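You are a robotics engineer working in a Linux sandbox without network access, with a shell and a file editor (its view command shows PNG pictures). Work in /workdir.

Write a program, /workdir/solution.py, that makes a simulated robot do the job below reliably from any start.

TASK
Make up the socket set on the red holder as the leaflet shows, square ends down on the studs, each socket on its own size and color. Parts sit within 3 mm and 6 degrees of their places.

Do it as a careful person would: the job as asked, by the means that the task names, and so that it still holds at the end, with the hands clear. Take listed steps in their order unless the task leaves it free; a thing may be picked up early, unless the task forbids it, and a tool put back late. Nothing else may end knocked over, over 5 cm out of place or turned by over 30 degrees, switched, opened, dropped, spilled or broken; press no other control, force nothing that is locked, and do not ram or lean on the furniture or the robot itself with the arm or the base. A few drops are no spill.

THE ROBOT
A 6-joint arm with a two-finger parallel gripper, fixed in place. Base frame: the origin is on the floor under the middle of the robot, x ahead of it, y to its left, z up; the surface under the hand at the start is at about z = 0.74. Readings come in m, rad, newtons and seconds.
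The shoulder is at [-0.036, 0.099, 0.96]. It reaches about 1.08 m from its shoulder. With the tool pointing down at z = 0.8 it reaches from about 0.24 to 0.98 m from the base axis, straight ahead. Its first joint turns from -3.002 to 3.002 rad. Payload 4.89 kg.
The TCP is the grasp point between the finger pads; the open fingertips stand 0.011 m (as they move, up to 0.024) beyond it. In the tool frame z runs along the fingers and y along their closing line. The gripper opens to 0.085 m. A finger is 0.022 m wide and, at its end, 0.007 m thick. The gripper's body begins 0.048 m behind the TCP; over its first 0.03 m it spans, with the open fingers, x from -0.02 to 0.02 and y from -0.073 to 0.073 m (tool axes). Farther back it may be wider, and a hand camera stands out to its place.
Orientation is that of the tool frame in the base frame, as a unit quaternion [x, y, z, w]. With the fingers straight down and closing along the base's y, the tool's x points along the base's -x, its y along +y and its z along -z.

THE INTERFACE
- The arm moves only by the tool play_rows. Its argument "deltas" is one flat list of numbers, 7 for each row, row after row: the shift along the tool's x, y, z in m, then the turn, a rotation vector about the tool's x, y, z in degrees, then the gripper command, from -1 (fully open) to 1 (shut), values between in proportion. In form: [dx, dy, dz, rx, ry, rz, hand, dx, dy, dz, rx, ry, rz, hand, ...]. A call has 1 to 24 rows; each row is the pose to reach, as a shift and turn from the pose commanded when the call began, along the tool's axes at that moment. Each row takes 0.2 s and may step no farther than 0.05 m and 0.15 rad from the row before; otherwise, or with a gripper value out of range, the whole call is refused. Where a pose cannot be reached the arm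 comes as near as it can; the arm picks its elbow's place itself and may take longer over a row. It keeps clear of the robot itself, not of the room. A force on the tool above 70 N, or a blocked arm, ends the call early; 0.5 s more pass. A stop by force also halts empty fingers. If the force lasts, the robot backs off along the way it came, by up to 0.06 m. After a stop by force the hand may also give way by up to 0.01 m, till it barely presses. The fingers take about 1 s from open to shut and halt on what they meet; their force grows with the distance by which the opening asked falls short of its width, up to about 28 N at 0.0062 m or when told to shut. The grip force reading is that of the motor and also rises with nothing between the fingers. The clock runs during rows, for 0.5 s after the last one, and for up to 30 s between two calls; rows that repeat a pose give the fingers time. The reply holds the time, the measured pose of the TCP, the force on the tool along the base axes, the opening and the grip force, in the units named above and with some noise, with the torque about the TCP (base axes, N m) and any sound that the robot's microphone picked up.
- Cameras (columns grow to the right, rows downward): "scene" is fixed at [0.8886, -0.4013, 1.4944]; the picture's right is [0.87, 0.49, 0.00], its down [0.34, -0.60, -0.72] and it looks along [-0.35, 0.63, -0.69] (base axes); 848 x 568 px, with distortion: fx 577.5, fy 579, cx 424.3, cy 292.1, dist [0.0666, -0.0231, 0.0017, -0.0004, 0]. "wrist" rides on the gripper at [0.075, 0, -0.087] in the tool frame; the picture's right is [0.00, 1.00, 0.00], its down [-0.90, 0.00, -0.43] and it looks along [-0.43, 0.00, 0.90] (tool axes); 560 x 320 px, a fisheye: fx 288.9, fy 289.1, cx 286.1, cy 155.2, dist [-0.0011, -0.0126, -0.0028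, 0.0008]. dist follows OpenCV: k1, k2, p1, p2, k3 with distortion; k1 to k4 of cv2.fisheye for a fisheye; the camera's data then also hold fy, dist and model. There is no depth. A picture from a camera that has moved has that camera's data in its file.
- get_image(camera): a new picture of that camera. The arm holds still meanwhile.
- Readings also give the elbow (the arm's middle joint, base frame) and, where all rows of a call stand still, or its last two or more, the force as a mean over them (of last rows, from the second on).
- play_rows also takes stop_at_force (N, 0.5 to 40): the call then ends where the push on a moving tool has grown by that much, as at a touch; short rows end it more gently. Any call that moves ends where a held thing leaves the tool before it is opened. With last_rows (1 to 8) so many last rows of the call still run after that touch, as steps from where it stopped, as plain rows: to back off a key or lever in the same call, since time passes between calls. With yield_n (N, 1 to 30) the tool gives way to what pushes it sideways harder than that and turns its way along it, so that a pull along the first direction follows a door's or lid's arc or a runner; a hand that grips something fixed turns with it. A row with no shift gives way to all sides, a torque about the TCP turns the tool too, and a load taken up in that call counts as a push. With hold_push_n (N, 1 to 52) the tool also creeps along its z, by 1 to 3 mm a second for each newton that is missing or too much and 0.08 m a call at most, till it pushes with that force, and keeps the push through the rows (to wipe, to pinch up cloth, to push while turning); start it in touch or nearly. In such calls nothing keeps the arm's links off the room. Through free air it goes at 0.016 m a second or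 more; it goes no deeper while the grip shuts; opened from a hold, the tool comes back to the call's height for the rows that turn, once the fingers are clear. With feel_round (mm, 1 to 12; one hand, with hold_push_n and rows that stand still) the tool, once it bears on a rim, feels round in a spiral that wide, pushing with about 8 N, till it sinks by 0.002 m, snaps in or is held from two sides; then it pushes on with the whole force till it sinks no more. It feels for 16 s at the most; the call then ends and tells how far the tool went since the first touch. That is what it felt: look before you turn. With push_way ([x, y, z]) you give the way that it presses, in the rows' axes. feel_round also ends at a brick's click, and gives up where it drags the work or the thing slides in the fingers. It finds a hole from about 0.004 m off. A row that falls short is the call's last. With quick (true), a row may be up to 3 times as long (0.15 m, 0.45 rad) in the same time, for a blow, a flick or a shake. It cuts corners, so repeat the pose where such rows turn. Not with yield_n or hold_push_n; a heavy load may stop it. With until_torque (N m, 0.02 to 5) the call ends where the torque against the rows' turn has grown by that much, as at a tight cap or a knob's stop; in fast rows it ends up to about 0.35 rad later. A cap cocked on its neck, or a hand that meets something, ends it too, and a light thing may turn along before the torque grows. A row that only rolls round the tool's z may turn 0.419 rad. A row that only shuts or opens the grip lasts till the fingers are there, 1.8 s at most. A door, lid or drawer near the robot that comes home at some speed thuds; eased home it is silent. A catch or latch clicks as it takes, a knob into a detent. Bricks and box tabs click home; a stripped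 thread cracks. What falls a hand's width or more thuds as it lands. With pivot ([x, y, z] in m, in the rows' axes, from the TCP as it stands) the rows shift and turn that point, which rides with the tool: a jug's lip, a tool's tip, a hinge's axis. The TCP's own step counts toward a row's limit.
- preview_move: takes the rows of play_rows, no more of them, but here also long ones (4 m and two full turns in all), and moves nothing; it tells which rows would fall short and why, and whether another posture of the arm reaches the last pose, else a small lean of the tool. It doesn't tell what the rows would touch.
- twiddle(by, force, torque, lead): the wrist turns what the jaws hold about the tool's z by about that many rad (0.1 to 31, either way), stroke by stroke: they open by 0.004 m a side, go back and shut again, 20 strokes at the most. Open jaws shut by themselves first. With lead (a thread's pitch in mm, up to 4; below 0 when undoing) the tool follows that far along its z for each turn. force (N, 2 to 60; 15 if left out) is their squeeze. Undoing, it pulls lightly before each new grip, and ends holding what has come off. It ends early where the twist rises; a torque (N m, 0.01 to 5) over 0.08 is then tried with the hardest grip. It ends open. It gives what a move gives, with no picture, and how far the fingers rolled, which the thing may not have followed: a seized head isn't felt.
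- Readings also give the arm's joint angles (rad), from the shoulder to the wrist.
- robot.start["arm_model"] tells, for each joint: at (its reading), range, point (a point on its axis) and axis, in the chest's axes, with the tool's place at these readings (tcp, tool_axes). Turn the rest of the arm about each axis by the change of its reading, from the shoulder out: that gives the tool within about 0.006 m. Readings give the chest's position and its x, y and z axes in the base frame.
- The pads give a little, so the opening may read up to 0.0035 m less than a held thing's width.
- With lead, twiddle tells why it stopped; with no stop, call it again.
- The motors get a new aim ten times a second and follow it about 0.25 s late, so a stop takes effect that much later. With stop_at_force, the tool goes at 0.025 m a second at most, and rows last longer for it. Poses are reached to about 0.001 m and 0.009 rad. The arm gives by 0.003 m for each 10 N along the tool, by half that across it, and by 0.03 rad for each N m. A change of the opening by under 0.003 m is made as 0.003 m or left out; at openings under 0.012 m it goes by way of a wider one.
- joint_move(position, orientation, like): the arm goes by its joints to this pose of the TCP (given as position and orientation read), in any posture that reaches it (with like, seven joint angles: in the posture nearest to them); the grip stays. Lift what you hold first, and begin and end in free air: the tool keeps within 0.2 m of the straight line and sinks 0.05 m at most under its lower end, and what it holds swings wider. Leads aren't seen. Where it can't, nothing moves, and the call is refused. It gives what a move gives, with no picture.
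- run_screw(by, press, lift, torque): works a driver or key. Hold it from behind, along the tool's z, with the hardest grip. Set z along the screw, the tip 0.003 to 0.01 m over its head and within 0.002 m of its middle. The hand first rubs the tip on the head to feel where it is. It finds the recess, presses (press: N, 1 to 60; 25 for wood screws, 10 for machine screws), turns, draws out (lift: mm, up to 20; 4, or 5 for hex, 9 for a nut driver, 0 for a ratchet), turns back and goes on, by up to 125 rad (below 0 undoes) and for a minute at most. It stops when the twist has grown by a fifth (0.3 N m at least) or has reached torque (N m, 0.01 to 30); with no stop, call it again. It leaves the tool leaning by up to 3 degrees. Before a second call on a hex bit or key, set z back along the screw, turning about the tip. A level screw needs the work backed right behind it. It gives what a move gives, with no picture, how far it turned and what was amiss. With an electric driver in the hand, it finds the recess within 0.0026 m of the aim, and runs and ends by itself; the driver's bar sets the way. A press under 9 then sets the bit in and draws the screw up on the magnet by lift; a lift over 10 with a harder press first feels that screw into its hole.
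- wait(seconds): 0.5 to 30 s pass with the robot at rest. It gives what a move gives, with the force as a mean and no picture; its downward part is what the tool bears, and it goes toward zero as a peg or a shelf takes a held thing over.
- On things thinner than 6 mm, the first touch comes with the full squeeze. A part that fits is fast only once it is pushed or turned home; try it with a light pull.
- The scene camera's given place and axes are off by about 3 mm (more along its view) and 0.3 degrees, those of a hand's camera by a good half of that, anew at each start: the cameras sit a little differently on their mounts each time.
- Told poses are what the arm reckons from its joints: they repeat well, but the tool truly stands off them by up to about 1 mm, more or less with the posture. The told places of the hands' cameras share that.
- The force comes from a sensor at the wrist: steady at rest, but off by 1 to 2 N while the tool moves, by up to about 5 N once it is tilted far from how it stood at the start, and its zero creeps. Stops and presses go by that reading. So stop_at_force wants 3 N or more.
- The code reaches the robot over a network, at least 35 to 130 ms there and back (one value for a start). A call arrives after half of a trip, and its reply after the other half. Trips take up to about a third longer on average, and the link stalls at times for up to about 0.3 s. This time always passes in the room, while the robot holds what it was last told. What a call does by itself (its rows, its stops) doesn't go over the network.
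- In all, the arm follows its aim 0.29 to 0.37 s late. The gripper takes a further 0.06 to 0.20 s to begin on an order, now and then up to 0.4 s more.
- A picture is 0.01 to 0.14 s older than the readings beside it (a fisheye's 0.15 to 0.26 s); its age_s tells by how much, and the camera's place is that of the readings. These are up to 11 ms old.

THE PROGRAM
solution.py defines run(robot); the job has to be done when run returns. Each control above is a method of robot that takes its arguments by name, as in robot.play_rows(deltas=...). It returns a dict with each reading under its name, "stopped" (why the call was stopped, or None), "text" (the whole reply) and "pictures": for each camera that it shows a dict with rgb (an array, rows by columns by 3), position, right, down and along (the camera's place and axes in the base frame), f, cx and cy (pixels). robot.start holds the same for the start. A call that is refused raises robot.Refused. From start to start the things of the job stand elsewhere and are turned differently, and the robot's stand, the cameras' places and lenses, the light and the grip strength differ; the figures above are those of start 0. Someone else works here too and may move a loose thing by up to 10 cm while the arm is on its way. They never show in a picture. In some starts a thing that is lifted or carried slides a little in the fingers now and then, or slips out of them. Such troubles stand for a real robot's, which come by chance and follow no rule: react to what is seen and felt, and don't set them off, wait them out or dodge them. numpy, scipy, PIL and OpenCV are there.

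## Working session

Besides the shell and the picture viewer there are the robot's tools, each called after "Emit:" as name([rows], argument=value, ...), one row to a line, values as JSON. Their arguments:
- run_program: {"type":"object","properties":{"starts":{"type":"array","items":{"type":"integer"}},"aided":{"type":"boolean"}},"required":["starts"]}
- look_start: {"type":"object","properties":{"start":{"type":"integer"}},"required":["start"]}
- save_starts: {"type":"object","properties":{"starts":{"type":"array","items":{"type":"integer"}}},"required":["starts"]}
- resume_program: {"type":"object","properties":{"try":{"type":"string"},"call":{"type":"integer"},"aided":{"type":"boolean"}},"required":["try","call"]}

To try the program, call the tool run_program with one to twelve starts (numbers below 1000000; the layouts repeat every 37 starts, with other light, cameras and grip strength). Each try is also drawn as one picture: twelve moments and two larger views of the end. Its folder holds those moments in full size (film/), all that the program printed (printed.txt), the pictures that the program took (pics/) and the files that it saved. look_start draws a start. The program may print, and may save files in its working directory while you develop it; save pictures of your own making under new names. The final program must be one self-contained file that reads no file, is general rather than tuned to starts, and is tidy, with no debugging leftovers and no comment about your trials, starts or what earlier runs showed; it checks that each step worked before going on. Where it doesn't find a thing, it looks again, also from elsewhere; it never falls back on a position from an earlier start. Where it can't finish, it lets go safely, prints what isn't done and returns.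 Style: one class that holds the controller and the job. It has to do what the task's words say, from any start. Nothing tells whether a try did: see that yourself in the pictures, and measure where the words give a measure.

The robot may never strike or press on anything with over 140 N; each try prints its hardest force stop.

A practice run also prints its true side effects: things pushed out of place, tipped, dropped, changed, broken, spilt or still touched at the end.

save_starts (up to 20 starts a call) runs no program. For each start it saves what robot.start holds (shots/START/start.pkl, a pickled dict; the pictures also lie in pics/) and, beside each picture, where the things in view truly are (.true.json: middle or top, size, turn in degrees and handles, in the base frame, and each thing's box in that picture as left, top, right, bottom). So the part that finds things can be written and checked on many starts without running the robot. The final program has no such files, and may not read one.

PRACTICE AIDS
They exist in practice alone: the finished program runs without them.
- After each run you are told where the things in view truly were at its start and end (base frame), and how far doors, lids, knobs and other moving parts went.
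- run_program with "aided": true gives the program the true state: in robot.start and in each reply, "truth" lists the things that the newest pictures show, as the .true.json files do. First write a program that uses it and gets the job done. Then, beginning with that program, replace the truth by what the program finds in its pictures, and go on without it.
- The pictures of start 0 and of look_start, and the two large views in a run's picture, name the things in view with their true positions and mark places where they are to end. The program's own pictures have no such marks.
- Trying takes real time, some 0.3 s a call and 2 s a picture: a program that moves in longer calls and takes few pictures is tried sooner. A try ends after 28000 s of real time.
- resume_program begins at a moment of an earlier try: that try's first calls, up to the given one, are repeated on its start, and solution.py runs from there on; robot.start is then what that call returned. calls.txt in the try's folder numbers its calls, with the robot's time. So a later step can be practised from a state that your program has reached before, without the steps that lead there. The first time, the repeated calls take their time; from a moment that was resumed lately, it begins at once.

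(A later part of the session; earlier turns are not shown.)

```bash
cd /workdir; cat src/40_holder.py src/45_score.py
```

```text
    # ---- The holder and the leaflet ----

    @staticmethod
    def redness(view):
        rgb = cv2.GaussianBlur(view.rgb, (0, 0), 0.8)
        return np.clip(((rgb[..., 0] - rgb[..., 1:].max(-1)) / (rgb.sum(-1) + 25) - 0.1) / 0.15, 0, 1)

    @staticmethod
    def holder_pattern(points, blur):
        """How red the holder and its surroundings are at points in its axes."""
        inside = (PLATE[:2] - np.abs(points[..., :2])).min(-1)
        marks = [(x, y, radius) for x, radius in zip(STUD_X, [0.008, 0.008, *DISC_RADII[2:]])
                 for y in (DEEP_ROW, SHORT_ROW)]
        marks += [(*BOSS[:2], 0.015), (*CRADLE[:2], 0.012)] + [(x, y, 0.004) for x, y, _ in NUMERALS]
        for x, y, radius in marks:
            inside = np.minimum(inside, np.hypot(points[..., 0] - x, points[..., 1] - y) - radius)
        return np.clip(0.5 + inside / blur, 0, 1).astype(np.float32)

    def match_holder(self, views, centre, reach, yaws, step):
        """The holder's best fitting frame within reach of a point, and how well it fits (up to 1)."""
        ground = lattice(span(reach + 0.24, step), span(reach + 0.24, step), TABLE + PLATE[2]) + (*centre[:2], 0)
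        red = seen = 0
        for view in views:
            pixels = project(view, ground)
            weight = sample(view.free, pixels)
            red, seen = red + sample(self.redness(view), pixels) * weight, seen + weight
        red, seen = red / np.maximum(seen, 1), np.minimum(seen, 1)
        patch, best = lattice(span(0.24, step), span(0.24, step)), (-1, None)
        for yaw in yaws:
            local = patch @ spun(yaw)
            window = (np.abs(local[..., :2]) < PLATE[:2] + 0.025).all(-1).astype(np.float32)
            pattern = self.holder_pattern(local, 2 * step) * window
            n, r, rr, p, pp, rp = (cv2.matchTemplate(image, kernel, cv2.TM_CCORR) for image, kernel in (
                (seen, window), (red, window), (red * red, window), (seen, pattern), (seen, pattern ** 2),
                (red, pattern)))
            n = np.maximum(n, 0.4 * window.sum())
            score = (rp - r * p / n) / np.sqrt(np.maximum((rr - r * r / n) * (pp - p * p / n), 0) + 0.002 * n * n)
            score *= np.minimum(n / (0.7 * window.sum()), 1)
            row, column = np.unravel_index(score.argmax(), score.shape)
            if score.max() > best[0]:
                best = score.max(), np.r_[ground[row + len(patch) // 2, column + len(patch) // 2, :2], TABLE, yaw]
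        return best[1], best[0]

    def search_holder(self, views, centre, reach):
        """Finds the holder, turned any way, to a few millimetres. Gives None where it is not in view."""
        frame, _ = self.match_holder(views, centre, reach, np.arange(0, 360, 6) * DEG, 0.005)
        yaws = frame[3] + np.r_[span(5, 1), 180 + span(5, 1)] * DEG
        frame, score = self.match_holder(views, frame, 0.03, yaws, 0.002)
        return frame if score > 0.55 else None

    def find_numerals(self, view, frame):
        """The holder's white numerals that a view shows clear on red: their indices and pixels."""
        patch = lattice(span(0.0115, 0.00025), np.arange(-28, 27) * 0.00025)
        indices, pixels = [], []
        for index, numeral in enumerate(NUMERALS):
            middle = numeral
            if sample(view.free, project(view, to_world(frame, middle + patch[::6, ::6]))).min() < 1:
                continue
            for _ in range(4):
                rgb = sample(view.rgb, project(view, to_world(frame, middle + patch)))
                low, high = np.percentile(rgb[..., 1], (30, 95))
                ink = np.clip((rgb[..., 1] - low) / (high - low + 1e-6) - 0.2, 0, 1) + 1e-9
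                middle = middle + np.tensordot(ink, patch, 2) / ink.sum()
            border = np.concatenate([rgb[0], rgb[-1], rgb[:, 0], rgb[:, -1]])
            red = (border[:, 0] > 1.6 * border[:, 1] + 4).mean()
            if red > 0.96 and high > 2 * low + 10 and np.linalg.norm(middle - numeral) < 0.006:
                indices.append(index)
                pixels.append(project(view, to_world(frame, middle)))
        return indices, np.reshape(pixels, (-1, 2))

    def fit_holder(self, views):
        """Brings the holder's frame up to date from its numerals. Tells whether enough of them agreed."""
        frame = self.holder
        for _ in range(2):
            found = [(view, *self.find_numerals(view, frame)) for view in views]
            if sum(len(indices) for _, indices, _ in found) < 2:
                return False

            def misses(change):
                moved = frame + (change[0], change[1], 0, change[2])
                return np.concatenate([(project(view, to_world(moved, NUMERALS[indices])) - pixels).ravel()
                                       for view, indices, pixels in found])

            change = least_squares(lambda x: np.r_[misses(x) / 0.3, x / (0.004, 0.004, 0.02)], np.zeros(3),
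                                   loss="soft_l1", x_scale=0.001).x
            errors = np.linalg.norm(misses(change).reshape(-1, 2), axis=1)
            frame = frame + (change[0], change[1], 0, change[2])
        agreeing = (errors < 0.8).sum()
        if agreeing < max(0.6 * len(errors), 2 if np.linalg.norm(frame - self.holder) < 0.004 else 3):
            return False
        self.set_holder(frame)
        return True

    def set_holder(self, frame):
        self.holder = frame
        for part in self.parts:
            if part.seated:
                part.foot, part.turn = to_world(frame, part.seat), spun(frame[3])

    def check_holder(self, view):
        """Makes sure by its numerals, or else its border, that the holder is where it was; finds it anew if not."""
        if self.fit_holder([view]):
            return
        outward = heading(np.arange(120) * 3 * DEG) * PLATE
        border = outward / np.abs(outward / PLATE).max(-1, keepdims=True)
        normals = np.where(np.abs(border) > PLATE - 1e-6, np.sign(border), 0) * 0.004
        red = self.redness(view)
        (inner, top, foot), seen = zip(*((sample(red, pixels), seen) for pixels, seen, _ in (
            sighted(view, to_world(self.holder, points))
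            for points in (border - normals + UP * PLATE[2], border + normals + UP * PLATE[2], border + normals))))
        seen = np.min(seen, 0) > 0
        self.note("border", seen.sum(), (inner - np.minimum(top, foot) > 0.4)[seen].mean())
        if seen.sum() < 6 or (inner - np.minimum(top, foot) > 0.4)[seen].mean() < 0.7:
            self.find_holder_again()

    def find_holder_again(self):
        self.glide(self.clear_above(np.r_[self.pose[:2], max(self.pose[2], TABLE + 0.16), self.pose[3:]]), speed=0.1)
        before, views = self.holder, []
        for side in (-1, 1):
            views.append(self.look_at(to_world(before, (side * 0.06, -0.02, 0)), self.pose[3], 0.32, 0, floor=0.18))
        if not self.fit_holder(views):
            frame = self.search_holder(views, before, 0.15)
            if frame is None:
                raise Trouble("the holder was not found again")
            self.set_holder(frame)
            self.fit_holder(views)
        if np.abs(wrap(self.holder - before)).max() > 0.02:
            raise Trouble("the holder has been moved")

    def calibrate(self, views):
        """Finds how the hand camera sits on its mount, from the numerals seen from several sides."""
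        found = [(view, *self.find_numerals(view, self.holder)) for view in views]
        if sum(len(indices) >= 3 for _, indices, _ in found) < 3:
            return False

        def misses(values):
            errors = []
            for view, indices, pixels in found:
                self.place_camera(view, values[4:])
                errors.append((project(view, to_world(self.holder + values[:4], NUMERALS[indices])) - pixels).ravel())
            return np.r_[np.concatenate(errors) / 0.25, values[2] / 0.0005, values[4:7] / 0.002, values[7:] / 0.004]

        values = least_squares(misses, np.zeros(10), loss="soft_l1", x_scale=0.001).x
        errors = misses(values)
        self.holder, self.mount = self.holder + values[:4], values[4:]
        return np.median(np.abs(errors)) < 2

    def bench(self):
        """A frame at the holder with x along the bench and y away from the robot."""
        away = (self.holder[:2] - self.shoulder[:2]) @ heading(self.holder[3] + np.pi / 2)[:2] > 0
        return np.r_[self.holder[:2], TABLE, self.holder[3] + (0 if away else np.pi)]

    def find_leaflet(self, views):
        """Finds the leaflet by its dark red pictures on a white board. Tells whether it did."""
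        board = lattice(span(0.2, 0.01), np.arange(0.01, 0.29, 0.01)).reshape(-1, 3)
        inside = np.max([np.min([board[:, 0] - left, right - board[:, 0], board[:, 1] - low, high - board[:, 1]], 0)
                         for left, right, low, high in LEAFLET_PANELS], 0)
        pattern = np.clip(0.5 + inside / 0.012, 0, 1)
        layers = [cv2.GaussianBlur(np.dstack([self.redness(view), view.grey / np.percentile(view.grey, 97),
                                              view.free]), (0, 0), 2) for view in views]

        def scores(frames):
            points = frames[:, None, :3] + board @ np.array([leaflet_axes(frame).T for frame in frames])
            total = weights = 0
            for view, layer in zip(views, layers):
                red, light, free = np.moveaxis(sample(layer, project(view, points)), -1, 0)
                fit = correlation(red, pattern, free) - correlation(light, pattern, free)
                total, weights = total + fit / 2 * free.mean(-1), weights + free.mean(-1)
            return total / np.maximum(weights, 0.8)

        best = to_world(self.bench(), (0, 0.24, 0)).tolist() + [self.bench()[3]]
        for along, across, step, turn in ((0.33, 0.15, 0.015, 18), (0.02, 0.02, 0.004, 6), (0.004, 0.004, 0.002, 1.5)):
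            places = to_world(best, lattice(span(along, step), span(across, step)).reshape(-1, 3))
            frames = [np.column_stack([places, np.full(len(places), best[3] + yaw)])
                      for yaw in span(turn, turn / 3) * DEG]
            fits = np.concatenate([scores(group) for group in frames])
            best = np.vstack(frames)[fits.argmax()]
        if fits.max() > 0.55:
            self.leaflet = best
        return fits.max() > 0.55

    def find_bench(self):
        """Finds the holder and the leaflet, and calibrates the hand camera over the holder."""
        views = [self.view_of(self.robot.start["pictures"]["scene"], False)]
        for bearing in (30, -15, 75, None):
            self.holder = self.search_holder(views, (0.5, 0.2), 0.6)
            if self.holder is not None and self.find_leaflet(views):
                break
            if bearing is None:
                raise Trouble("the holder and the leaflet were not found")
            self.glide(np.r_[self.pose[:2], 1.12, self.pose[3:]], self.unwound(np.r_[
                self.shoulder + heading(bearing * DEG) * 0.5 + UP * 0.16, bearing * DEG, 15 * DEG, 0]))
            views = [view for view in views if view.on_hand] + [self.look(), self.look("scene")]
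        for turn in (0, 45 * DEG):
            bench = self.bench()
            yaws = bench[3] + turn + np.array([0, 90, 180, 270]) * DEG
            views = [self.look_at(to_world(bench, (0, 0, 0.01)), yaw, 0.26, tilt=5 * DEG, floor=0.14)
                     for yaw in sorted(yaws, key=lambda yaw: self.unwound(np.r_[bench[:3], yaw, 0, 0])[3])]
            frame = self.search_holder(views[-2:], self.holder, 0.15)
            if frame is not None:
                self.holder = frame
                if self.calibrate(views):
                    self.find_leaflet(views)
                    return views
        raise Trouble("the holder's numerals could not be made out")

    # ---- Finding the parts ----

    def prepare(self, views, without=()):
        """Adds to views their colours relative to the table's, and the depth of the known solids in them."""
        shapes = [rod_corners(rod) for part in self.placed(without) for rod in rods(part)]
        strip = lattice((0, 0.1), np.linspace(0, 1, 6)).reshape(-1, 3)
        shapes += [self.leaflet[:3] + (strip + (left, 0, 0)) * (*LEAFLET_SIZE, 0) @ leaflet_axes(self.leaflet).T
                   for left in np.linspace(-0.5, 0.4, 10)]
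        for view in views:
            if not hasattr(view, "tones"):
                pixels = project(view, to_world(self.bench(), lattice(span(0.5, 0.01), span(0.2, 0.01))))
                rgb = sample(view.rgb, pixels)[sample(view.free, pixels) > 0.99]
                plain = rgb[(np.ptp(rgb, axis=1) < 0.3 * rgb.mean(1)) & (rgb.mean(1) > 35)]
                table = np.median(plain if len(plain) > 30 else view.rgb[view.free > 0], 0)
                view.tones = cv2.GaussianBlur(view.rgb / np.float32(table), (0, 0), 0.6)
            view.depth = np.full(view.free.shape, 9, np.float32)
            distances = [np.linalg.norm(corners - view.position, axis=1).mean() for corners in shapes]
            for index in np.argsort(distances)[::-1]:
                if (unit(shapes[index] - view.position) @ view.axes[2]).min() > 0.2:
                    hull = cv2.convexHull(np.round(project(view, shapes[index])).astype(np.int32))
                    cv2.fillConvexPoly(view.depth, hull, distances[index])
            view.depth *= view.free
        return views

    def resting_places(self, part, centre, reach, fallen):
        """Groups of (middles, ways) in which a part could stand, or else lie, within reach of a point."""
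        ratchet = part.kind == "ratchet"
        radius, step = (HANDLE[-1, 2], 0.006) if ratchet else (part.radius, 0.004)
        ground = to_world(np.r_[centre[:2], self.holder[2], self.bench()[3]],
                          lattice(span(reach[0] + part.length / 2, step), span(reach[1] + part.length / 2, step)))
        inner = (np.abs((ground - centre[:3]) @ spun(self.bench()[3]))[..., :2] <= reach).all(-1)
        floor = np.full(ground.shape[:2], 1.0, np.float32)
        for level in np.arange(0, 0.055 if fallen else 0.001, 0.0025):
            unknown = floor == 1
            free = self.gaps(ground[unknown] + UP * (radius + level), [part], radius) > radius - 0.002
            floor[unknown] = np.where(free, level, 1)
        floor[(floor > 0) & (box_distance(ground, self.leaflet_boxes()[0]) < radius + 0.04)] = 1
        standing = (ground + UP * (floor[..., None] + part.length / 2))[inner & (floor < 0.03)]
        groups = [] if ratchet else [(standing, way + 0 * standing) for way in (UP, -UP)[:1 + fallen]]
        if not (fallen or ratchet):
            return groups
        along = np.linspace(-1, 1, 3 + int(part.length / 0.015)) * (part.length - radius) / 2
        slopes = np.array([0, 1, -1, 2, -2, 3, -3, 4, -4] if fallen else [0]) * min(0.011 / part.length, 0.25)
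        inner &= floor < 1
        cells, middles, ways = np.indices(floor.shape)[::-1].transpose(1, 2, 0)[inner], [], []
        for yaw in np.arange(0, 360, 4 if ratchet else 10 if part.length > 0.05 else 15) * DEG:
            floors = 1 - sample(1 - floor, cells[:, None] + np.round(along[:, None] * heading(yaw)[:2] / step))
            if ratchet:
                floors[:, 0] += 0.01
            needs = (floors[:, None] - slopes[:, None] * along).max(-1)
            height, slope = needs.min(-1), slopes[needs.argmin(-1)]
            rests = height < 0.06
            height = height + radius if fallen else 0 * height + ON_REST + HANDLE_HEIGHT
            middles.append((ground[inner] + UP * height[:, None])[rests])
            ways.append(unit(heading(yaw + self.bench()[3]) + UP * slope[rests, None]))
        return groups + [(np.vstack(middles), np.vstack(ways))]

    def refine(self, part, views, reach=0.004):
        """A copy of a part in the pose near its own that views suggest, with its likeness as its score."""
        level = abs(part.turn[2, 2]) > 0.9999
        if part.kind == "ratchet":
            if level and abs(part.foot[2] - self.holder[2] - ON_REST) < 0.0005:
                return polish(part, views, np.eye(3)[:2], UP, reach)
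            return polish(part, views, np.eye(3), part.turn.T, reach)
        if level:
            on_table = heights_of(part)[0] < self.holder[2] + 0.001
            return polish(part, views, np.eye(3)[:2 if on_table else 3], (), reach)
        return polish(part, views, np.eye(3), part.turn.T[:2], reach)

    def candidates(self, part, views, centre, reach, fallen):
        """Copies of a part in the poses that views suggest near a point, the likeliest first."""
        found = []
        self.prepare(views, [part])
        for middles, ways in self.resting_places(part, centre, reach, fallen):
            if not len(middles):
                continue
            lying = abs(ways[0, 2]) < 0.99
            best = np.argsort(-hunch(part, middles, ways, views))[:16000 if lying and fallen else 4000]
            middles, ways = middles[best], ways[best]
            scores = likeness(part, *poses_along(part, middles, ways), views, 0.004 if lying else 0.003)
            for _ in range(5 if lying else 2):
                index = scores.argmax()
                rolls = np.arange(0, 360 if fallen and part.kind == "ratchet" else 1, 15) * DEG
                feet, turns = zip(*(poses_along(part, middles[index], ways[index], roll) for roll in rolls))
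                roll = likeness(part, feet, turns, views, 0.003).argmax()
                found.append(self.refine(imagined(part, feet[roll], turns[roll]), views, 0.006 if lying else 0.003))
                scores[(np.linalg.norm(middles - middles[index], axis=1) < 0.012) & (ways @ ways[index] > 0.8)] = 0
        return sorted((copy for copy in found if all(np.linalg.norm(middle_of(copy) - place) > 0.02
                                                     for place in part.ruled_out)), key=lambda copy: -copy.score)
```

```bash
cd /workdir; cat src/50_parts.py src/80_job.py; cat devjob.py data.py ed.py build.py
```

```text
    @staticmethod
    def adopt(part, found):
        part.foot, part.turn, part.score = found.foot, found.turn, found.score

    def doubt(self, part):
        """Rules out the place of a part that could not be gripped there, unless it was plain to see."""
        if part.score < SURE:
            part.ruled_out.append(middle_of(part))
            self.lose(part, middle_of(part) if part.last_place is None else part.last_place)

    @staticmethod
    def lose(part, place):
        part.foot, part.seated, part.set_down, part.last_place = None, False, False, place

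    def views_round(self, point, distance, count, turn=0.0):
        """Pictures of a point from evenly spread sides."""
        self.opening = FULL_OPENING
        yaws = sorted(self.unwound(np.r_[point, self.bench()[3] + turn + index * 2 * np.pi / count, 0, 0])[3]
                      for index in range(count))
        yaws = yaws if abs(yaws[0] - self.pose[3]) < abs(yaws[-1] - self.pose[3]) else yaws[::-1]
        return [self.look_at(point, yaw, distance, tilt=0, floor=0.14) for yaw in yaws]

    def close_views(self, part, floor=0.1):
        """Two close pictures of a part from different sides."""
        self.opening = FULL_OPENING
        target, distance = middle_of(part) + UP * 0.004, 0.18
        if part.kind == "ratchet":
            target, distance = target - part.turn[:, 0] * 0.05, 0.2
        first = self.look_at(target, self.pose[3], distance, part=part, floor=floor)
        return [first, self.look_at(target, self.pose[3], distance, part=part, floor=floor, unlike=[self.pose[3]])]

    def survey(self, views):
        """Finds the parts as they stand at the start, the easiest first."""
        for side in (-1, 1):
            views = views + self.views_round(to_world(self.bench(), (side * 0.34, 0.02, 0.02)), 0.33, 4)
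        for part in sorted(self.parts, key=lambda part: {"ratchet": 1, "adapter": 3, "extension": 4}.get(
                part.kind, 2 * (part.size == len(HUES) - 1))):
            reach = (0.35, 0.3) if part.kind == "ratchet" else (0.6, 0.33)
            found = self.candidates(part, views, self.holder, reach, fallen=False)
            self.note("survey", part.name, [round(copy.score, 2) for copy in found])
            if found and found[0].score > PRESENT - 0.05:
                self.adopt(part, found[0])
                if part.kind == "ratchet":
                    self.rest = np.r_[part.foot[:2], self.holder[2], bearing_of(part.turn[:, 0])]
        points = [*to_world(self.holder, lattice(PLATE[0] * np.array([-1, 1]), PLATE[1] * np.array([-1, 1])).reshape(-1, 3))]
        self.table = cv2.convexHull(np.float32(points + [middle_of(part) for part in self.placed()])[:, :2].copy())

    def review(self, views, without=()):
        """Checks that the loose parts which views show are still where they were."""
        for part in self.placed(without):
            if not part.seated and likeness(part, part.foot, part.turn, self.prepare(views, [part]), 0.002)[0] < GONE:
                found = self.refine(part, views)
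                self.note("review", part.name, found.score)
                if found.score > PRESENT:
                    self.adopt(part, found)
                elif found.score < UNSEEN + 0.05:
                    self.lose(part, middle_of(part))

    def inspect(self, part):
        """Measures a part's pose from close by, and checks its neighbours on the way."""
        views = self.prepare(self.close_views(part), [part])
        found = self.refine(part, views)
        if np.linalg.norm(middle_of(found) - middle_of(part)) > 0.003:
            found = self.refine(found, views)
        self.note("inspect", found.score, (middle_of(found) - middle_of(part)) / MM)
        if found.score < PRESENT:
            self.lose(part, middle_of(part))
            raise Trouble(f"the {part.name} is no longer where it was")
        if part.size is not None and is_upright(found):
            found.turn = spun(read_yaw(found, views))
        self.adopt(part, found)
        known = len(self.placed())
        self.review(views, [part])
        if len(self.placed()) < known:
            raise Trouble(f"a neighbour of the {part.name} is no longer where it was")

    def shows_seated(self, part, views):
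        """Whether views show a part right down on its seat."""
        seat, rises = to_world(self.holder, part.seat), np.arange(-4, 18) * MM
        self.prepare(views, [part])
        for view in views if part.kind == "adapter" else ():
            black_disc = rod_corners((seat - UP * 0.001, UP, 0.0005, DISC_RADII[-1] + 0.0015))
            cv2.fillConvexPoly(view.depth, cv2.convexHull(np.round(project(view, black_disc)).astype(np.int32)), 0)
        scores = likeness(part, seat + UP * rises[:, None], spun(self.holder[3]), views)
        self.note("seated?", part.name, rises[scores.argmax()] / MM, scores.max(), scores[rises < 0.0035].max())
        return scores[rises < 0.0035].max() > max(PRESENT - 0.09 * (part.kind == "adapter"), scores.max() - 0.05)

    def searches(self, part):
        """Ever wider sets of pictures in which to search for a part, each with the stretch that it covers."""
        if part.last_place is not None:
            place = np.r_[part.last_place[:2], TABLE + 0.02]
            yield self.views_round(place, 0.27, 4, part.searches * 0.6), place, (0.17, 0.17)
        for places, distance, count in ((((-0.34, 0), (0, 0), (0.34, 0)), 0.33, 4),
                                        (((-0.45, 0), (-0.22, 0.1), (-0.15, -0.15), (0, 0.13), (0.15, -0.15),
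                                          (0.22, 0.1), (0.45, 0)), 0.25, 3)):
            yield [view for place in places for view in self.views_round(
                to_world(self.bench(), (*place, 0.02)), distance, count, 0.8 * part.searches)], self.holder, (0.64, 0.36)

    def seek(self, part):
        """Searches for a part that has been moved or has fallen, looking closely at each likely place."""
        part.searches += 1
        checked = []
        for views, centre, reach in self.searches(part):
            self.fit_holder(views)
            self.review(views)
            at_seat = imagined(part, to_world(self.holder, part.seat), spun(self.holder[3]))
            if self.shows_seated(part, views) and self.shows_seated(part, self.close_views(at_seat, floor=0.125)):
                part.seated = True
                return self.set_holder(self.holder)
            for found in self.candidates(part, views, centre, reach, fallen=True)[:3]:
                self.note("candidate", found.score, middle_of(found), found.turn[:, 2])
                if found.score > PRESENT - 0.07 and all(
                        np.linalg.norm(middle_of(found) - middle_of(other)) > 0.02 for other in checked):
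                    near = self.close_views(found, floor=0.125) + [
                        view for view in views if np.linalg.norm(view.position - found.foot) < 0.36]
                    rivals = self.candidates(part, near, middle_of(found), (0.016, 0.016), fallen=True)
                    checked.append(max(rivals + [self.refine(found, near)], key=lambda copy: copy.score))
                    self.note("checked", checked[-1].score, middle_of(checked[-1]), checked[-1].turn[:, 2])
                    if checked[-1].score > SURE:
                        return self.adopt(part, checked[-1])
        if checked and (best := max(checked, key=lambda copy: copy.score)).score > PRESENT:
            self.adopt(part, best)
        else:
            part.ruled_out = []

    def check_seats(self, parts):
        """Looks whether parts are on their seats; those that are not count as lost."""
        self.opening = FULL_OPENING
        along = np.array([part.seat[0] for part in parts])
        views = [self.look_at(to_world(self.holder, (x, 0, 0.04)), self.holder[3] + np.pi / 2, 0.27, 20 * DEG, floor=0.125)
                 for x in (-0.12, 0.0, 0.13) if np.abs(along - x).min() < 0.08]
        self.fit_holder(views)
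        for part in parts:
            if not (self.shows_seated(part, views) or self.shows_seated(part, views + self.close_views(part, 0.125))):
                self.lose(part, middle_of(part))

    # ---- The job ----

    def note(self, *words):
        pass

    def fit(self, part):
        """One step towards getting a part onto its seat: there directly, or else to a better place first."""
        self.inspect(part)
        for least in (LEAST_ROOM, 0, -0.003):
            if plan := self.plan_fitting(part, least):
                self.pick(plan[0])
                return self.seat(plan[1])
            plan = None if part.set_down else self.plan_moving(part, least)
            for other in sorted(self.placed([part]), key=lambda other: np.linalg.norm(middle_of(other) - middle_of(part))):
                if not (plan or least < LEAST_ROOM or other.seated or other.set_down or other.kind == "ratchet"
                        or np.linalg.norm(middle_of(other) - middle_of(part)) > 0.09):
                    self.inspect(other)
                    plan = self.plan_moving(other, least, middle_of(part))
            if plan:
                self.pick(plan[0])
                return self.put(plan[1])
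        part.set_down = False
        self.doubt(part)
        raise Trouble(f"there is no room to grip the {part.name}")

    def recover(self):
        """Leaves the hand empty and above the parts. What it holds goes to a free spot, or else straight down."""
        for attempt in range(4):
            try:
                self.take_measured_pose()
                self.set_fingers(self.opening)
                if self.held:
                    self.glide(self.carrying(self.pose), speed=0.06)
                    part, there = self.held.part, middle_of(self.carried())
                    spots = self.free_spots(part, there)
                    for lay in (False, True) if attempt < 2 else ():
                        pose = self.held and self.plan_putting(self.held, self.pose, spots, lay)
                        if pose is not None:
                            self.put(pose)
                if self.held:
                    self.creep(self.pose - RISE * (heights_of(self.carried())[0] - TABLE), force=4)
                    there, width = self.carried(), self.held.width
                    self.lose(self.held.part, middle_of(there))
                    self.let_go(there, width, RELEASE_GAP)
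                out = self.pose + way_out(self.pose) * 0.02
                top = self.drawn_in(np.r_[out[:2], max(out[2], TABLE + 0.135), out[3:]])
                return self.glide(out, self.clear_above(top, opening=FULL_OPENING), speed=0.1)
            except (Trouble, self.robot.Refused) as trouble:
                self.note("TROUBLE in recover", trouble)

    def make_up(self, step):
        """Seats the parts of one step of the leaflet, and looks whether they sit."""
        checked = False
        while True:
            lost = [part for part in self.parts if part.foot is None and part.searches < 3]
            waiting = [part for part in self.placed() if not part.seated and part.misses < 10
                       and any(part is other for other in step)]
            seated = [part for part in step if part.seated]
            try:
                if lost:
                    self.seek(lost[0])
                elif waiting:
                    part, checked = min(waiting, key=lambda part: part.misses // 4), False
                    part.misses += 1
                    self.fit(part)
                elif checked or not seated:
                    return
                else:
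                    checked = True
                    self.check_seats(seated)
            except (Trouble, self.robot.Refused) as trouble:
                self.note("TROUBLE", trouble)
                self.recover()

    def work(self):
        try:
            self.survey(self.find_bench())
            for step in self.steps + [self.parts]:
                self.make_up(step)
        except (Trouble, self.robot.Refused) as trouble:
            print(f"Stopped: {trouble}.")
        self.recover()
        missing = [part.name for part in self.parts if not part.seated]
        print(f"Not done: {', '.join(missing)}." if missing else "The socket set is made up.")


def run(robot):
    SocketSet(robot).work()
"development wrapper: logs; with aided runs also notes the errors against the truth"
import pickle, traceback, time
from core import *
def tname(p):
    return {'adapter':'square drive adapter','extension':'short extension','ratchet':'half inch ratchet'}.get(p.kind) or f"{COLOURS[p.size]} banded {'deep ' if p.kind=='deep' else ''}socket"
def truth_pose(p,t):
    c=np.array(t['centre']); yaw=t['yaw']*DEG
    if p.kind=='ratchet': return c-heading(yaw)*0.1045-UP*0.0175,UP,yaw
    return c-UP*p.height/2,UP,yaw
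def fmt(x):
    if isinstance(x,(float,np.floating)): return f'{x:.4g}'
    if isinstance(x,np.ndarray): return '['+' '.join(f'{v:.3f}'.rstrip('0') for v in x.ravel())+']'
    if isinstance(x,(list,tuple)): return '('+' '.join(fmt(v) for v in x)+')'
    return str(x)
class Logged(SocketSet):
    stage='start'; drop_in=None
    def __init__(s,robot):
        s.log=[]; s.meta=[]; s.truth={}; s.ncall=0; s.t0=time.time()
        class Wrap:
            start=robot.start; Refused=robot.Refused
            def __getattr__(_,n):
                def f(**k):
                    if n=='play_rows' and s.held and s.drop_in is not None:
                        d=np.reshape(k['deltas'],(-1,7)).copy()
                        if s.drop_in<len(d):
                            at=s.drop_in; s.drop_in=None; d=d[:at+4]; d[at:,6]=1-2*min(s.held.width+0.008,FULL_OPENING)/FULL_OPENING
                            robot.play_rows(deltas=[float(x) for x in d.ravel()]); s.note('TEST DROP',s.held.part.name)
                            r=robot.play_rows(deltas=[0.,0,0,0,0,0,1]*3); s.ncall+=2; r['stopped']='test drop'; return r
                        s.drop_in-=len(d)
                    r=getattr(robot,n)(**k); s.ncall+=1
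                    if r.get('stopped'): s.note('STOP',r['stopped'][:150],r['contact_force'])
                    if n=='get_image': s.absorb(r)
                    return r
                return f
        super().__init__(Wrap()); s.absorb(robot.start)
    def absorb(s,r):
        s.last_truth=r.get('truth')
        for t in r.get('truth') or []: s.truth[t['name']]=t
    def note(s,*w):
        s.log.append(f"[{s.ncall} p{len(s.meta)} {s.reply['time_s']:.0f}s] "+' '.join(fmt(x) for x in w))
    def look(s,camera='wrist'):
        v=super().look(camera)
        s.meta.append(dict(call=s.ncall,camera=camera,stage=s.stage,truth=s.last_truth,mount=s.mount.copy(),holder=s.holder,leaflet=s.leaflet,rest=s.rest,table=s.table,
            reply={k:s.reply[k] for k in ('position','orientation','gripper_width','elbow')},
            parts=[(p.foot,p.turn,p.seated) for p in s.parts],
            held=s.held and dict(vars(s.held),part=[p is s.held.part for p in s.parts].index(True))))
        return v
    def now(s,part):
        for t in s.last_truth or []:
            if t['name']==tname(part): return t
    def fit(s,part):
        s.stage=part.name; s.note('--',part.name); super().fit(part)
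    def seek(s,part):
        s.stage='seek '+part.name; s.note('SEEK',part.name,part.last_place); super().seek(part); s.note('SOUGHT',part.foot is not None and (middle_of(part),part.turn[:,2]),s.truth.get(tname(part)))
    def check_seats(s,parts):
        s.stage='check'; super().check_seats(parts)
    def inspect(s,part):
        super().inspect(part); t=s.now(part)
        if t: s.note('true-mine',np.round((t['centre']-middle_of(part))/MM,1),'tilt',t['tilt'],'yaw',round(wrap(t['yaw']*DEG-bearing_of(part.turn[:,0]),np.pi/2)/DEG))
    def check_holder(s,view):
        t=s.now(s.held.part)
        if t: s.note('held true-mine',np.round((t['centre']-middle_of(s.carried()))/MM,1),'tilt',t['tilt'])
        super().check_holder(view)
    def pick(s,g):
        s.note('pick',g.pose[:3],np.round(g.pose[3:]/DEG),'w',g.width,'room',s.shaft_clearance([g.pose],g,PICK_GAP)[0]); return super().pick(g)
    def put(s,pose):
        s.note('PUT',pose[:3],np.round(pose[3:]/DEG)); super().put(pose)
    def go(s,f=None):
        try: (f or s.work)()
        except Exception: s.note(traceback.format_exc()); print(traceback.format_exc()[-500:])
        pickle.dump(dict(meta=s.meta,mount=s.mount,holder=s.holder),open('meta.pkl','wb')); open('log.txt','w').write('\n'.join(s.log)+'\n')
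        print('calls',s.ncall,'pics',len(s.meta),'sim',round(s.reply['time_s']),'real',round(time.time()-s.t0)); print('\n'.join(l[:85] for l in s.log if 'TROUBLE' in l)[:500])

class Stress(Logged):
    "lets go of parts on purpose at a random moment of their first carry"
    share=1.0; dropped=(); lo=0.1
    def glide(s,*goals,speed=0.22):
        if s.held and speed==0.14 and s.held.part.name not in s.dropped:
            s.dropped+=(s.held.part.name,)
            if not hasattr(s,'rng'): s.rng=np.random.default_rng(int(abs(s.holder[0])*1e6))
            if s.rng.random()<s.share:
                P=np.array([s.pose,*goals]); n=sum(int(max(np.linalg.norm(c[:3])/0.028,np.abs(c[3:]).sum()/0.13))+3 for c in np.diff(P,axis=0) if np.abs(c).max()>1e-4)
                s.drop_in=int(s.rng.uniform(s.lo,0.9)*n)
        try: super().glide(*goals,speed=speed)
        finally: s.drop_in=None
def restore(s,run,i):
    "the program's state as it was at picture i of a run; resume at call meta[i]['call']"
    import glob
    p=pickle.load(open(glob.glob(f'/workdir/runs/{run}')[0]+'/meta.pkl','rb')); m=p['meta'][i]
    s.mount=p['mount']; s.holder=m['holder']; s.leaflet=m['leaflet']; s.rest=m['rest']; s.table=m['table']
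    for q,(f,t,st) in zip(s.parts,m['parts']): q.foot,q.turn,q.seated=f,t,st
    return s
import pickle,glob,json,os
from core import *
from devjob import tname, truth_pose
def job():
    st=pickle.load(open('/workdir/shots/0/start.pkl','rb')); return SocketSet(Record(start=st))
class Run:
    def __init__(s,d):
        s.d=d=d if '/' in d else (glob.glob(f'/workdir/runs/{d}')+glob.glob(f'/workdir/runs/{d}_*'))[0]
        p=pickle.load(open(d+'/meta.pkl','rb')); s.meta=p['meta']; s.mount=p['mount']; s.j=job(); s.j.mount=s.mount
        s.files=[f for f in sorted(glob.glob(d+'/pics/*.png'),key=lambda f:int(os.path.basename(f).split('_')[0])) if not os.path.basename(f).startswith('000')]
        s.files=s.files[-len(s.meta):] if len(s.files)>len(s.meta) else s.files
    def view(s,i):
        m=s.meta[i]; c=json.load(open(s.files[i][:-4]+'.json')); c['rgb']=cv2.imread(s.files[i])[...,::-1]
        s.j.reply=m['reply']; v=s.j.view_of(c,m['camera']=='wrist'); v.m=m; v.i=i; return v
    def state(s,i):
        m=s.meta[i]; j=s.j; j.holder=m['holder']; j.leaflet=m['leaflet']; j.reply=m['reply']; j.steps=make_parts(); j.parts=sum(j.steps,[])
        if len(m['parts'][0])==4:
            old=j.parts[:7]+j.parts[7:14][::-1]+j.parts[14:]
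            for p,(f,a,y,st) in zip(old,m['parts']): p.foot,p.turn,p.seated=f,(spun(y or 0) if a[2]>0.999 else poses_along(p,a,a)[1]),st
            h=m['held']; j.held=h and Record(part=old[h['part']],foot=h['foot'],turn=tool_axes((0,h['tilt'],0)).T@spun(h['spin']))
            return j
        for p,(f,t,st) in zip(j.parts,m['parts']): p.foot,p.turn,p.seated=f,t,st
        j.rest=m['rest']
        j.held=m['held'] and Record(**dict(m['held'],part=j.parts[m['held']['part']]))
        return j
    def truth(s,upto):
        T={}
        for m in s.meta[:upto+1]:
            for t in m['truth'] or []: T[t['name']]=t
        return T
def u8(v,g=1): return (255*(np.clip(v,0,255)/255)**g).astype(np.uint8).copy()
def save(ims,cols,path='/workdir/v/a.png',sc=1):
    ims=[cv2.resize(i,None,fx=sc,fy=sc,interpolation=cv2.INTER_CUBIC) if sc!=1 else i for i in ims]
    while len(ims)%cols: ims.append(ims[0]*0)
    cv2.imwrite(path,np.vstack([np.hstack(ims[i:i+cols]) for i in range(0,len(ims),cols)])[...,::-1])
def at(run,i,k=None):
    "state after the inspection whose last picture is i-1"
    r=Run(run); j=r.state(i-1); j.table=r.meta[i-1]['table']; j.take_measured_pose(); j.note=lambda *w:0
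    if k is not None:
        p=j.parts[k]; vs=j.prepare([r.view(i-2),r.view(i-1)],[p]); j.adopt(p,j.refine(p,vs)); return r,j,p
    return r,j
np.set_printoptions(precision=3,suppress=True,linewidth=200)
def sub(f,a,b,n=1):
    f='/workdir/src/'+[x for x in __import__('os').listdir('/workdir/src') if x.startswith(f)][0] if f[0].isdigit() else f
    s=open(f).read(); assert s.count(a)>=1,(f,a); assert n==0 or s.count(a)==n,(f,a,s.count(a)); open(f,'w').write(s.replace(a,b))
def between(f,a,b,new):
    f='/workdir/src/'+[x for x in __import__('os').listdir('/workdir/src') if x.startswith(f)][0] if f[0].isdigit() else f
    s=open(f).read(); i=s.index(a); k=s.index(b,i) if b else len(s); open(f,'w').write(s[:i]+new+s[k:])
import glob
src=''.join(open(f).read() for f in sorted(glob.glob('/workdir/src/*.py')))
open('/workdir/core.py','w').write(src)
```

```bash
cd /workdir; cat src/70_handle.py; cat solution.py; ls runs; cat t_log.py lg.sh t_over.py
```

```text
    # ---- Planning a grip ----

    @staticmethod
    def grasps(part, tilt, roll=0.0, by_ends=False):
        """The grips on a part at one tilt and one roll about its length, each with the way it then sits in the hand."""
        axis, lying = part.turn[:, 2], abs(part.turn[2, 2]) < 0.97
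        along = part.grip_height if axis[2] > 0.97 else min(part.grip_height, 0.6 * part.height)
        point, width, spine = part.foot + axis * along, part.width, axis
        if part.kind == "ratchet":
            point, spine = part.foot + part.turn @ (BALANCE, 0, HANDLE_HEIGHT), part.turn[:, 0]
            yaws = bearing_of(spine) + np.array([0, np.pi])
        elif by_ends:
            point, width, yaws = middle_of(part), part.height, bearing_of(axis) + np.array([0.5, -0.5]) * np.pi
        elif lying:
            yaws = bearing_of(axis) + np.array([0, np.pi])
        else:
            yaws = bearing_of(part.turn[:, 0]) + np.arange(0, 360, 5) * DEG
        grasps, tip = [], fingertip(width)
        lowest = max(heights_of(part)[0], TABLE, point[2] - (min(part.radius, 0.012) if lying else 1)) + 0.0032
        for yaw in yaws:
            axes = tool_axes((yaw, tilt, 0))
            if by_ends or not (lying or part.kind == "ratchet"):
                axes = least_turn(axes[:, 1], axis * np.sign(axes[:, 1] @ axis) if by_ends
                                  else unit(axes[:, 1] - axis * (axes[:, 1] @ axis))) @ axes
            axes = turned(spine * roll) @ axes
            pose = np.r_[point - axes[:, 2] * (tip - part.grip_depth), tool_angles(axes)]
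            corner = pose[2] + tip * axes[2, 2] - 0.011 * abs(axes[2, 0])
            pose += way_out(pose) * max(lowest - corner, 0)
            foot, turn = (part.foot - pose[:3]) @ axes, axes.T @ part.turn
            grasps.append(Record(part=part, pose=pose, width=width, foot=foot, turn=turn, upright=tool_angles(turn.T)))
        return grasps

    @staticmethod
    def placing(hold, point, yaws, slant=None, anchor=(0, 0, 0)):
        """Tool poses that bring a point of the held part to a place; upright, unless a (tilt, roll) is given."""
        yaws = np.asarray(yaws, float)[..., None]
        angles = np.concatenate([yaws, 0 * yaws + (hold.upright[1:] if slant is None else slant)], -1)
        return np.concatenate([point - tool_axes(angles) @ (hold.foot + hold.turn @ anchor), angles], -1)

    def shaft_clearance(self, poses, hold, gap):
        """The room that the hand, open round a part, has on its way in to poses."""
        poses = np.asarray(poses)[..., None, :]
        way = way_out(poses) * np.array([0, 0.012, 0.03, 0.03, 0.03])[:, None] + np.outer((0, 0, 0, 0.025, 0.06), RISE)
        return self.clearance(poses + way, min(hold.width + 2 * gap, FULL_OPENING), [hold.part]).min(-1)

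    @staticmethod
    def twists(part):
        """The turns about a seat at which a part's square may drop in: the likely ones, and all in their order."""
        likely = {"ratchet": [0], "deep": [0, 5, -5, -10, 10],
                  "short": [0, 4, -4, -29, -34, -25, 29, 34, 25]}.get(part.kind, [])
        sweep = [] if part.kind == "ratchet" else [*range(0, 46, 5), *range(-5, -46, -5)]
        return np.array(likely or sweep) * DEG, np.array(likely + sweep) * DEG

    def seat_yaws(self, hold):
        """The tool's yaws at which the held part's square lines up with the holder's."""
        return self.holder[3] + hold.upright[0] + np.arange(1 if hold.part.kind == "ratchet" else 4) * np.pi / 2

    def plan_fitting(self, part, least):
        """The best grip that takes a part straight to its seat, and the tool's yaw there; or None."""
        ratchet = part.kind == "ratchet"
        if not (ratchet or part.turn[2, 2] > 0.97):
            return None
        seat, best = to_world(self.holder, part.seat), (-np.inf, None)
        window = span(np.abs(self.twists(part)[0]).max(), 5 * DEG)
        rolls = span(45, 9) * DEG if ratchet and not is_upright(part) else [0]
        for tilt, roll in sorted(((tilt, roll) for tilt in span(24, 8) * DEG for roll in rolls),
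                                 key=lambda slant: np.abs(slant).sum()):
            if best[0] > 0.005 - 0.02 * abs(tilt) - 0.005 * abs(roll):
                break
            grasps = [grasp for grasp in self.grasps(part, tilt, roll) if np.abs(grasp.upright[1:]).max() < 50 * DEG]
            picking = self.shaft_clearance([grasp.pose for grasp in grasps], grasps[0], PICK_GAP) if grasps else [-1]
            if max(picking) < least:
                continue
            circle = self.holder[3] + np.arange(72) * 5 * DEG
            for index, (grasp, room) in enumerate(zip(grasps, picking)):
                if index == 0 or ratchet:
                    placing = self.shaft_clearance(self.placing(grasp, seat, circle), grasp, 0)
                for yaw in self.seat_yaws(grasp):
                    steps = np.round((yaw + window - circle[0]) / (5 * DEG)).astype(int) % 72
                    tightest = min(room, placing[steps].min() + 0.001)
                    pick, place = self.unwound(grasp.pose), self.unwound(self.placing(grasp, seat, yaw))
                    score = (min(tightest, 0.009) - 0.02 * abs(tilt) - 0.005 * max(abs(roll), abs(grasp.upright[2]))
                             - 0.0004 * (abs(pick[3] - self.pose[3]) + abs(place[3] - pick[3])))
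                    if tightest >= least and score > best[0]:
                        best = score, (grasp, yaw)
        return best[1]

    def free_spots(self, part, near):
        """Places on the table, well within reach, with room all round; the best and nearest to a point first."""
        spots = to_world(np.r_[self.holder[:3], self.bench()[3]], lattice(span(0.45, 0.015), span(0.24, 0.015)).reshape(-1, 3))
        room = np.minimum(*(self.gaps(spots + UP * height, [part], 0.1) for height in (0.005, 0.05)))
        reach = np.linalg.norm(spots[:, :2] - self.shoulder[:2], axis=1)
        usable = self.on_table(spots, 0.01) & (room > part.radius + 0.02) & (reach > 0.42) & (reach < 0.86)
        cost = (np.linalg.norm(spots - near, axis=1) + 8 * (0.1 - room) + 2 * np.maximum(reach - 0.75, 0)
                + 0.1 * ~self.on_table(spots, 0.04))
        chosen = []
        for spot in spots[usable][np.argsort(cost[usable])]:
            if len(chosen) < 14 and all(np.linalg.norm(spot - other) > 0.035 for other in chosen):
                chosen.append(spot)
        return chosen

    def plan_putting(self, hold, pose, spots, lay):
        """A clear pose that stands the held part on one of some spots, or lays it there; or None."""
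        part, slant, yaws = hold.part, hold.upright[1:], pose[3] + span(180, 10)[1:] * DEG
        if lay:
            axes = tool_axes(pose[3:])
            spine = axes @ hold.turn[:, 0 if part.kind == "ratchet" else 2]
            level = unit(spine * (1, 1, 0)) if abs(spine[2]) < 0.97 else heading(pose[3]) * np.sign(pose[4] * spine[2])
            slant = tool_angles(least_turn(spine, level) @ axes)[1:]
        for spot in spots if abs(slant[0]) < STEEPEST and abs(slant[1]) < 45 * DEG else ():
            poses = (self.placing(hold, spot + UP * part.radius, yaws, slant, part.middle) if lay
                     else self.placing(hold, spot, yaws))
            rooms = self.shaft_clearance(poses, hold, PICK_GAP)
            turns = np.array([abs(self.unwound(place)[3] - self.unwound(pose)[3]) for place in poses])
            for index in np.argsort(0.001 * turns - np.minimum(rooms, 0.006))[:6]:
                axes = tool_axes(poses[index, 3:])
                copy = imagined(part, poses[index, :3] + axes @ hold.foot, axes @ hold.turn)
                body = np.vstack([rod_corners(rod) for rod in rods(copy)])
                if rooms[index] >= LEAST_ROOM and self.gaps(body, [part]).min() > 0.015:
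                    return poses[index]
        return None

    def plan_moving(self, part, least, away_from=None):
        """A grip on a part and a pose that stands it on a free spot, or failing that lays it there; or None."""
        spots = [spot for spot in self.free_spots(part, middle_of(part))
                 if away_from is None or np.linalg.norm(spot - away_from) > 0.12]
        lying = abs(part.turn[2, 2]) < 0.97 or part.kind == "ratchet"
        for lay in (True,) if part.kind == "ratchet" else (False,) if part.turn[2, 2] > 0.97 else (False, True):
            options = []
            for by_ends in (False, True)[:1 + (lay and lying and part.kind != "ratchet")]:
                for tilt in span(60, 6) * DEG:
                    for roll in span(30, 15) * DEG if lying and not by_ends else [0]:
                        grasps = [grasp for grasp in self.grasps(part, tilt, roll, by_ends)
                                  if lay or np.abs(grasp.upright[1:]).max() < STEEPEST]
                        if grasps and (lying or not lay or abs(tilt) > np.pi / 2 - STEEPEST):
                            rooms = self.shaft_clearance([grasp.pose for grasp in grasps], grasps[0], PICK_GAP)
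                            options += [(min(room, 0.006) - 0.003 * by_ends - 0.008 * abs(roll)
                                         - 0.008 * max(abs(tilt), abs(tilt) * lying if lay else abs(grasp.upright[1]))
                                         - 0.0004 * abs(self.unwound(grasp.pose)[3] - self.pose[3]), grasp)
                                        for grasp, room in zip(grasps, rooms) if room >= least]
            for _, grasp in sorted(options, key=lambda option: -option[0])[:8]:
                place = self.plan_putting(grasp, grasp.pose, spots, lay)
                if place is not None:
                    return grasp, place
        return None

    # ---- Handling ----

    def carrying(self, pose):
        """A pose raised so that the held part clears the studs."""
        axes = tool_axes(pose[3:])
        lowest = heights_of(imagined(self.held.part, pose[:3] + axes @ self.held.foot, axes @ self.held.turn))[0]
        return pose + RISE * max(CARRY_HEIGHT - lowest, 0.02)

    def above(self, part, pose, width):
        """The pose on the way out from a grip at which the fingertips are just clear of the part's top."""
        axes = tool_axes(pose[3:])
        tip = pose[2] + fingertip(width) * axes[2, 2] - 0.011 * abs(axes[2, 0])
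        return pose + way_out(pose) * max(heights_of(part)[1] + 0.007 - tip, 0.005)

    def pick(self, grasp):
        """Grips a part and lifts it."""
        part, pose = grasp.part, self.unwound(grasp.pose)
        near = self.above(part, pose, grasp.width)
        self.opening = min(grasp.width + 2 * PICK_GAP, FULL_OPENING)
        self.travel(near + RISE * 0.012)
        if not self.creep(pose, force=10):
            raise Trouble(f"the fingers met something on their way to the {part.name}")
        self.set_fingers(0.0)
        width = self.reply["gripper_width"]
        self.note("grip", part.name, width)
        if not -0.003 < width - grasp.width < (0.005 if part.kind == "extension" else 0.003):
            self.let_go(part, max(width, grasp.width), PICK_GAP)
            self.doubt(part)
            raise Trouble(f"the fingers shut to {width / MM:.1f} mm on the {part.name}")
        grasp.foot = grasp.foot + (pose[:3] - self.measured()[0]) @ tool_axes(pose[3:]) * (1, 0, 1)
        self.held, part.foot, part.seated, part.searches, part.ruled_out = grasp, None, False, 0, []
        self.glide(self.pose + RISE * 0.012, self.carrying(self.pose), speed=0.1)

    def let_go(self, part, width, gap):
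        """Opens the fingers a little and draws them off a part."""
        self.held = None
        self.set_fingers(min(width + 2 * gap, FULL_OPENING))
        self.take_measured_pose()
        clear = self.above(part, self.pose, self.opening)
        self.glide(clear, self.clear_above(clear, opening=FULL_OPENING), speed=0.1)

    def put(self, pose):
        """Lowers the held part till the table takes it, and lets go."""
        part, pose = self.held.part, self.unwound(pose)
        self.travel(self.carrying(pose))
        self.creep(pose - RISE * 0.008, force=4)
        self.creep(self.pose + RISE * 0.0005)
        there = self.carried()
        if is_upright(there):
            there.turn = spun(bearing_of(there.turn[:, 0]))
        there.foot = there.foot + UP * (self.holder[2] - heights_of(there)[0])
        self.adopt(part, there)
        part.set_down = is_upright(part) and part.kind != "ratchet"
        self.let_go(part, self.held.width, PICK_GAP)

    def press(self, yaw, offset):
        """Presses the held part towards a point off its seat, and gives the height over the seat at which it stays."""
        seat = self.held.part.seat
        self.creep(self.placing(self.held, to_world(self.holder, seat + offset), yaw))
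        height = self.carried().foot[2] - self.holder[2] - seat[2]
        self.note("press", round(height / MM, 1), np.round(offset / MM, 1), round((yaw - self.yaw0) / DEG),
                  self.reply["wrist_torque"][2], np.round(self.reply["contact_force"], 1))
        return height

    def is_caught(self, yaw, offset):
        """Whether the held part's square has caught: it then resists a twist either way, or the ratchet a shove."""
        felt = []
        for way in (1, -1):
            if self.held.part.kind == "ratchet":
                self.press(yaw, offset + (way * 0.003, 0, 0))
                felt.append(self.reply["contact_force"] @ heading(self.holder[3]) / 5)
            else:
                self.press(yaw + way * 8 * DEG, offset)
                felt.append(self.reply["wrist_torque"][2] / 0.1)
        self.note("caught?", self.held.part.kind, felt[1] - felt[0])
        return felt[1] - felt[0] > 1

    def trials(self, yaw):
        """The yaws and the shifts off its seat at which to try the held part, as far as the hand has room."""
        hold = self.held
        if hold.part.kind == "ratchet":
            return [(yaw, heading(angle) * radius) for radius, count in ((0, 1), (0.0025, 6), (0.0048, 11))
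                    for angle in np.arange(count) * 2 * np.pi / count]
        twists = self.twists(hold.part)[1]
        rooms = self.clearance(self.placing(hold, to_world(self.holder, hold.part.seat), yaw + twists),
                               hold.width, spare=0)
        return [(yaw + twist, 0 * UP) for twist in twists
                if not twist or rooms[(twists * twist >= 0) & (np.abs(twists) <= abs(twist))].min() > 0]

    def seat(self, yaw):
        """Carries the held part to its seat, feels for where its square drops in, and pushes it home."""
        hold, part = self.held, self.held.part
        self.travel(self.carrying(self.placing(hold, to_world(self.holder, part.seat), yaw)))
        self.check_holder(self.prepare([self.look()])[0])
        seat = to_world(self.holder, part.seat)
        yaw = self.yaw0 = self.unwound(self.placing(hold, seat, yaw + min(wrap(self.seat_yaws(hold) - yaw), key=abs)))[3]
        self.travel(self.carrying(self.placing(hold, seat, yaw)))
        rise = 0.0 if part.kind == "ratchet" else 0.006
        for count, (yaw, shift) in enumerate(self.trials(yaw)):
            height = self.press(yaw, shift + UP * rise)
            stopped = height > rise + 0.002
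            if (count == 0 or not stopped) and self.is_caught(yaw, shift + UP * (height + 0.004 * stopped)):
                for _ in range(3):
                    rise = height - 0.007
                    height = self.press(yaw, shift + UP * rise)
                    if height > rise + 0.0045:
                        break
                part.seated = True
                self.set_holder(self.holder)
                return self.let_go(part, hold.width, RELEASE_GAP)
            if count == 0 or not stopped:
                rise = height - 0.0055
        raise Trouble(f"the {part.name} did not go onto its seat")
import sys
sys.path.insert(0, '/workdir')
from devjob import *
def run(robot):
    s=restore(Logged(robot),'015_start5',70)
    def f():
        p=s.parts[16]
        def state(): 
            vs=s.prepare(s.close_views(p),[p]); q=polish(p,vs,np.eye(3),p.turn.T,0.004); s.adopt(p,q)
            print('  roll',round(np.arcsin(q.turn[2,1])/DEG,1),'pitch',round(np.arcsin(q.turn[2,0])/DEG,1),'z',round(middle_of(q)[2]/MM-740,1),round(q.score,2))
        state()
        for roll,dx in ((0,0),(0,-12),(0,12),(0,30),(0,70),(10,0),(20,0),(30,0),(-30,0)):
            g=s.grasps(p,0,roll*DEG); g=min(g,key=lambda g:abs(s.unwound(g.pose)[3]-s.pose[3]))
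            pose=s.unwound(g.pose); pose[:3]+=p.turn[:,0]*dx*MM; pose+=way_out(pose)*(0.005 if roll else 0)
            s.opening=0.026; s.travel(s.above(p,pose,g.width)+RISE*0.012); ok=s.creep(pose,force=10); s.set_fingers(0.); s.play([s.pose]*3,pressing=True)
            print(roll,dx,ok,s.reply['gripper_width'],s.reply['contact_force']); s.let_go(p,0.018,0.004)
            if roll: state()
    s.go(f)
002_start1
004_start0
005_start0
006_start0
007_start0
008_start0
009_start0
010_start0
011_start0
012_start0
013_start1
013_start12
013_start3
013_start6
014_start0
014_start1
014_start2
014_start3
015_start3
015_start4
015_start5
015_start6
016_start10
016_start7
016_start8
016_start9
017_start5
"one line per part: what happened"
import sys,re,glob
def summary(f):
    out={}; name=''
    for l in open(f):
        m=re.match(r'\[(\d+) p(\d+) (\d+)s\] (.*)',l)
        if not m: continue
        t=m[4]; w=t.split(); add=None
        if w[0]=='--': name=' '.join(w[1:3]); add=f' |p{m[2]}'
        elif w[0]=='SEEK': name=' '.join(x for x in w[1:3] if x[0]!='[' and x!='None'); add=f' S(p{m[2]})'
        elif w[0]=='checked': add=f' c{float(w[1]):.2f}'
        elif w[0]=='SOUGHT':
            z=re.findall(r'\[([^\]]*)\]',t); tl=re.search(r"'tilt': ([\d.]+)",t)
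            add=' ->'+('none' if 'False' in w[1] else f"z{float(z[0].split()[2])*1000-740:.0f},az{float(z[1].split()[2]):.1f}")+(f"[T{tl[1]}]" if tl else '')
        elif w[0]=='TEST': add=' DROP'
        elif w[0]=='PUT': add=' put'
        elif w[0]=='caught?' and float(w[2])>1: add=' OK'
        elif w[0]=='TROUBLE':
            add=' !'+next((v for k,v in {'slipped':'slip','test drop':'','no room':'noroom','shut to':'shut'+(re.findall(r'to ([\d.]+) mm',t) or [''])[0],'neighbour':'nbr','no longer':'gone','did not go':'noseat','met some':'met'}.items() if k in t),t[8:50])
        if add: out[name]=out.get(name,'')+add
    return out
if __name__=='__main__':
  for f in sorted(sum([glob.glob(f'/workdir/runs/{a}*/log.txt') for a in sys.argv[1:]],[])):
    print(f.split('/')[-2])
    for k,v in summary(f).items():
        v=v.replace(' DROP !slip',' DROP')
        if not re.fullmatch(r'( \|p\d+ put)? \|p\d+ OK',v): print('  ',k+':',v[:330])
#!/bin/bash
# lg.sh RUN pFROM pTO
awk -v a=$2 -v b=$3 '{p=substr($2,2)+0; if(p>=a&&p<=b) print}' runs/$1/log.txt | grep -vE "STOP stopped in row .*force on the tool changed|\] border|\] review|seated\?|SOUGHT" | sed -E 's/^\[([0-9]+) (p[0-9]+) [0-9]+s\]/\1 \2/' | cut -c1-${4:-120}
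"t_over.py RUN PART idx...: pictures with the believed pose of a part"
from t_crop import *
import sys
def over(run,k,i,state=None,half=None):
    r=Run(run); v=r.view(i); j=r.state(state or i); p=j.parts[k]
    if j.held and j.held.part is p: p=j.carried()
    im=u8(v.rgb,0.8)
    if p.foot is not None:
        for rod in rods(p):
            for q in project(v,rod_corners(rod)): cv2.circle(im,(int(q[0]),int(q[1])),1,(0,255,0),-1)
    cv2.putText(im,f'{run[4:]} {i}',(40,20),0,0.6,(255,255,0),2)
    return im
if __name__=='__main__':
    save([over(a.split(':')[0],int(a.split(':')[1]),int(i)) for a in sys.argv[1:] for i in a.split(':')[2].split(',')],2)
```

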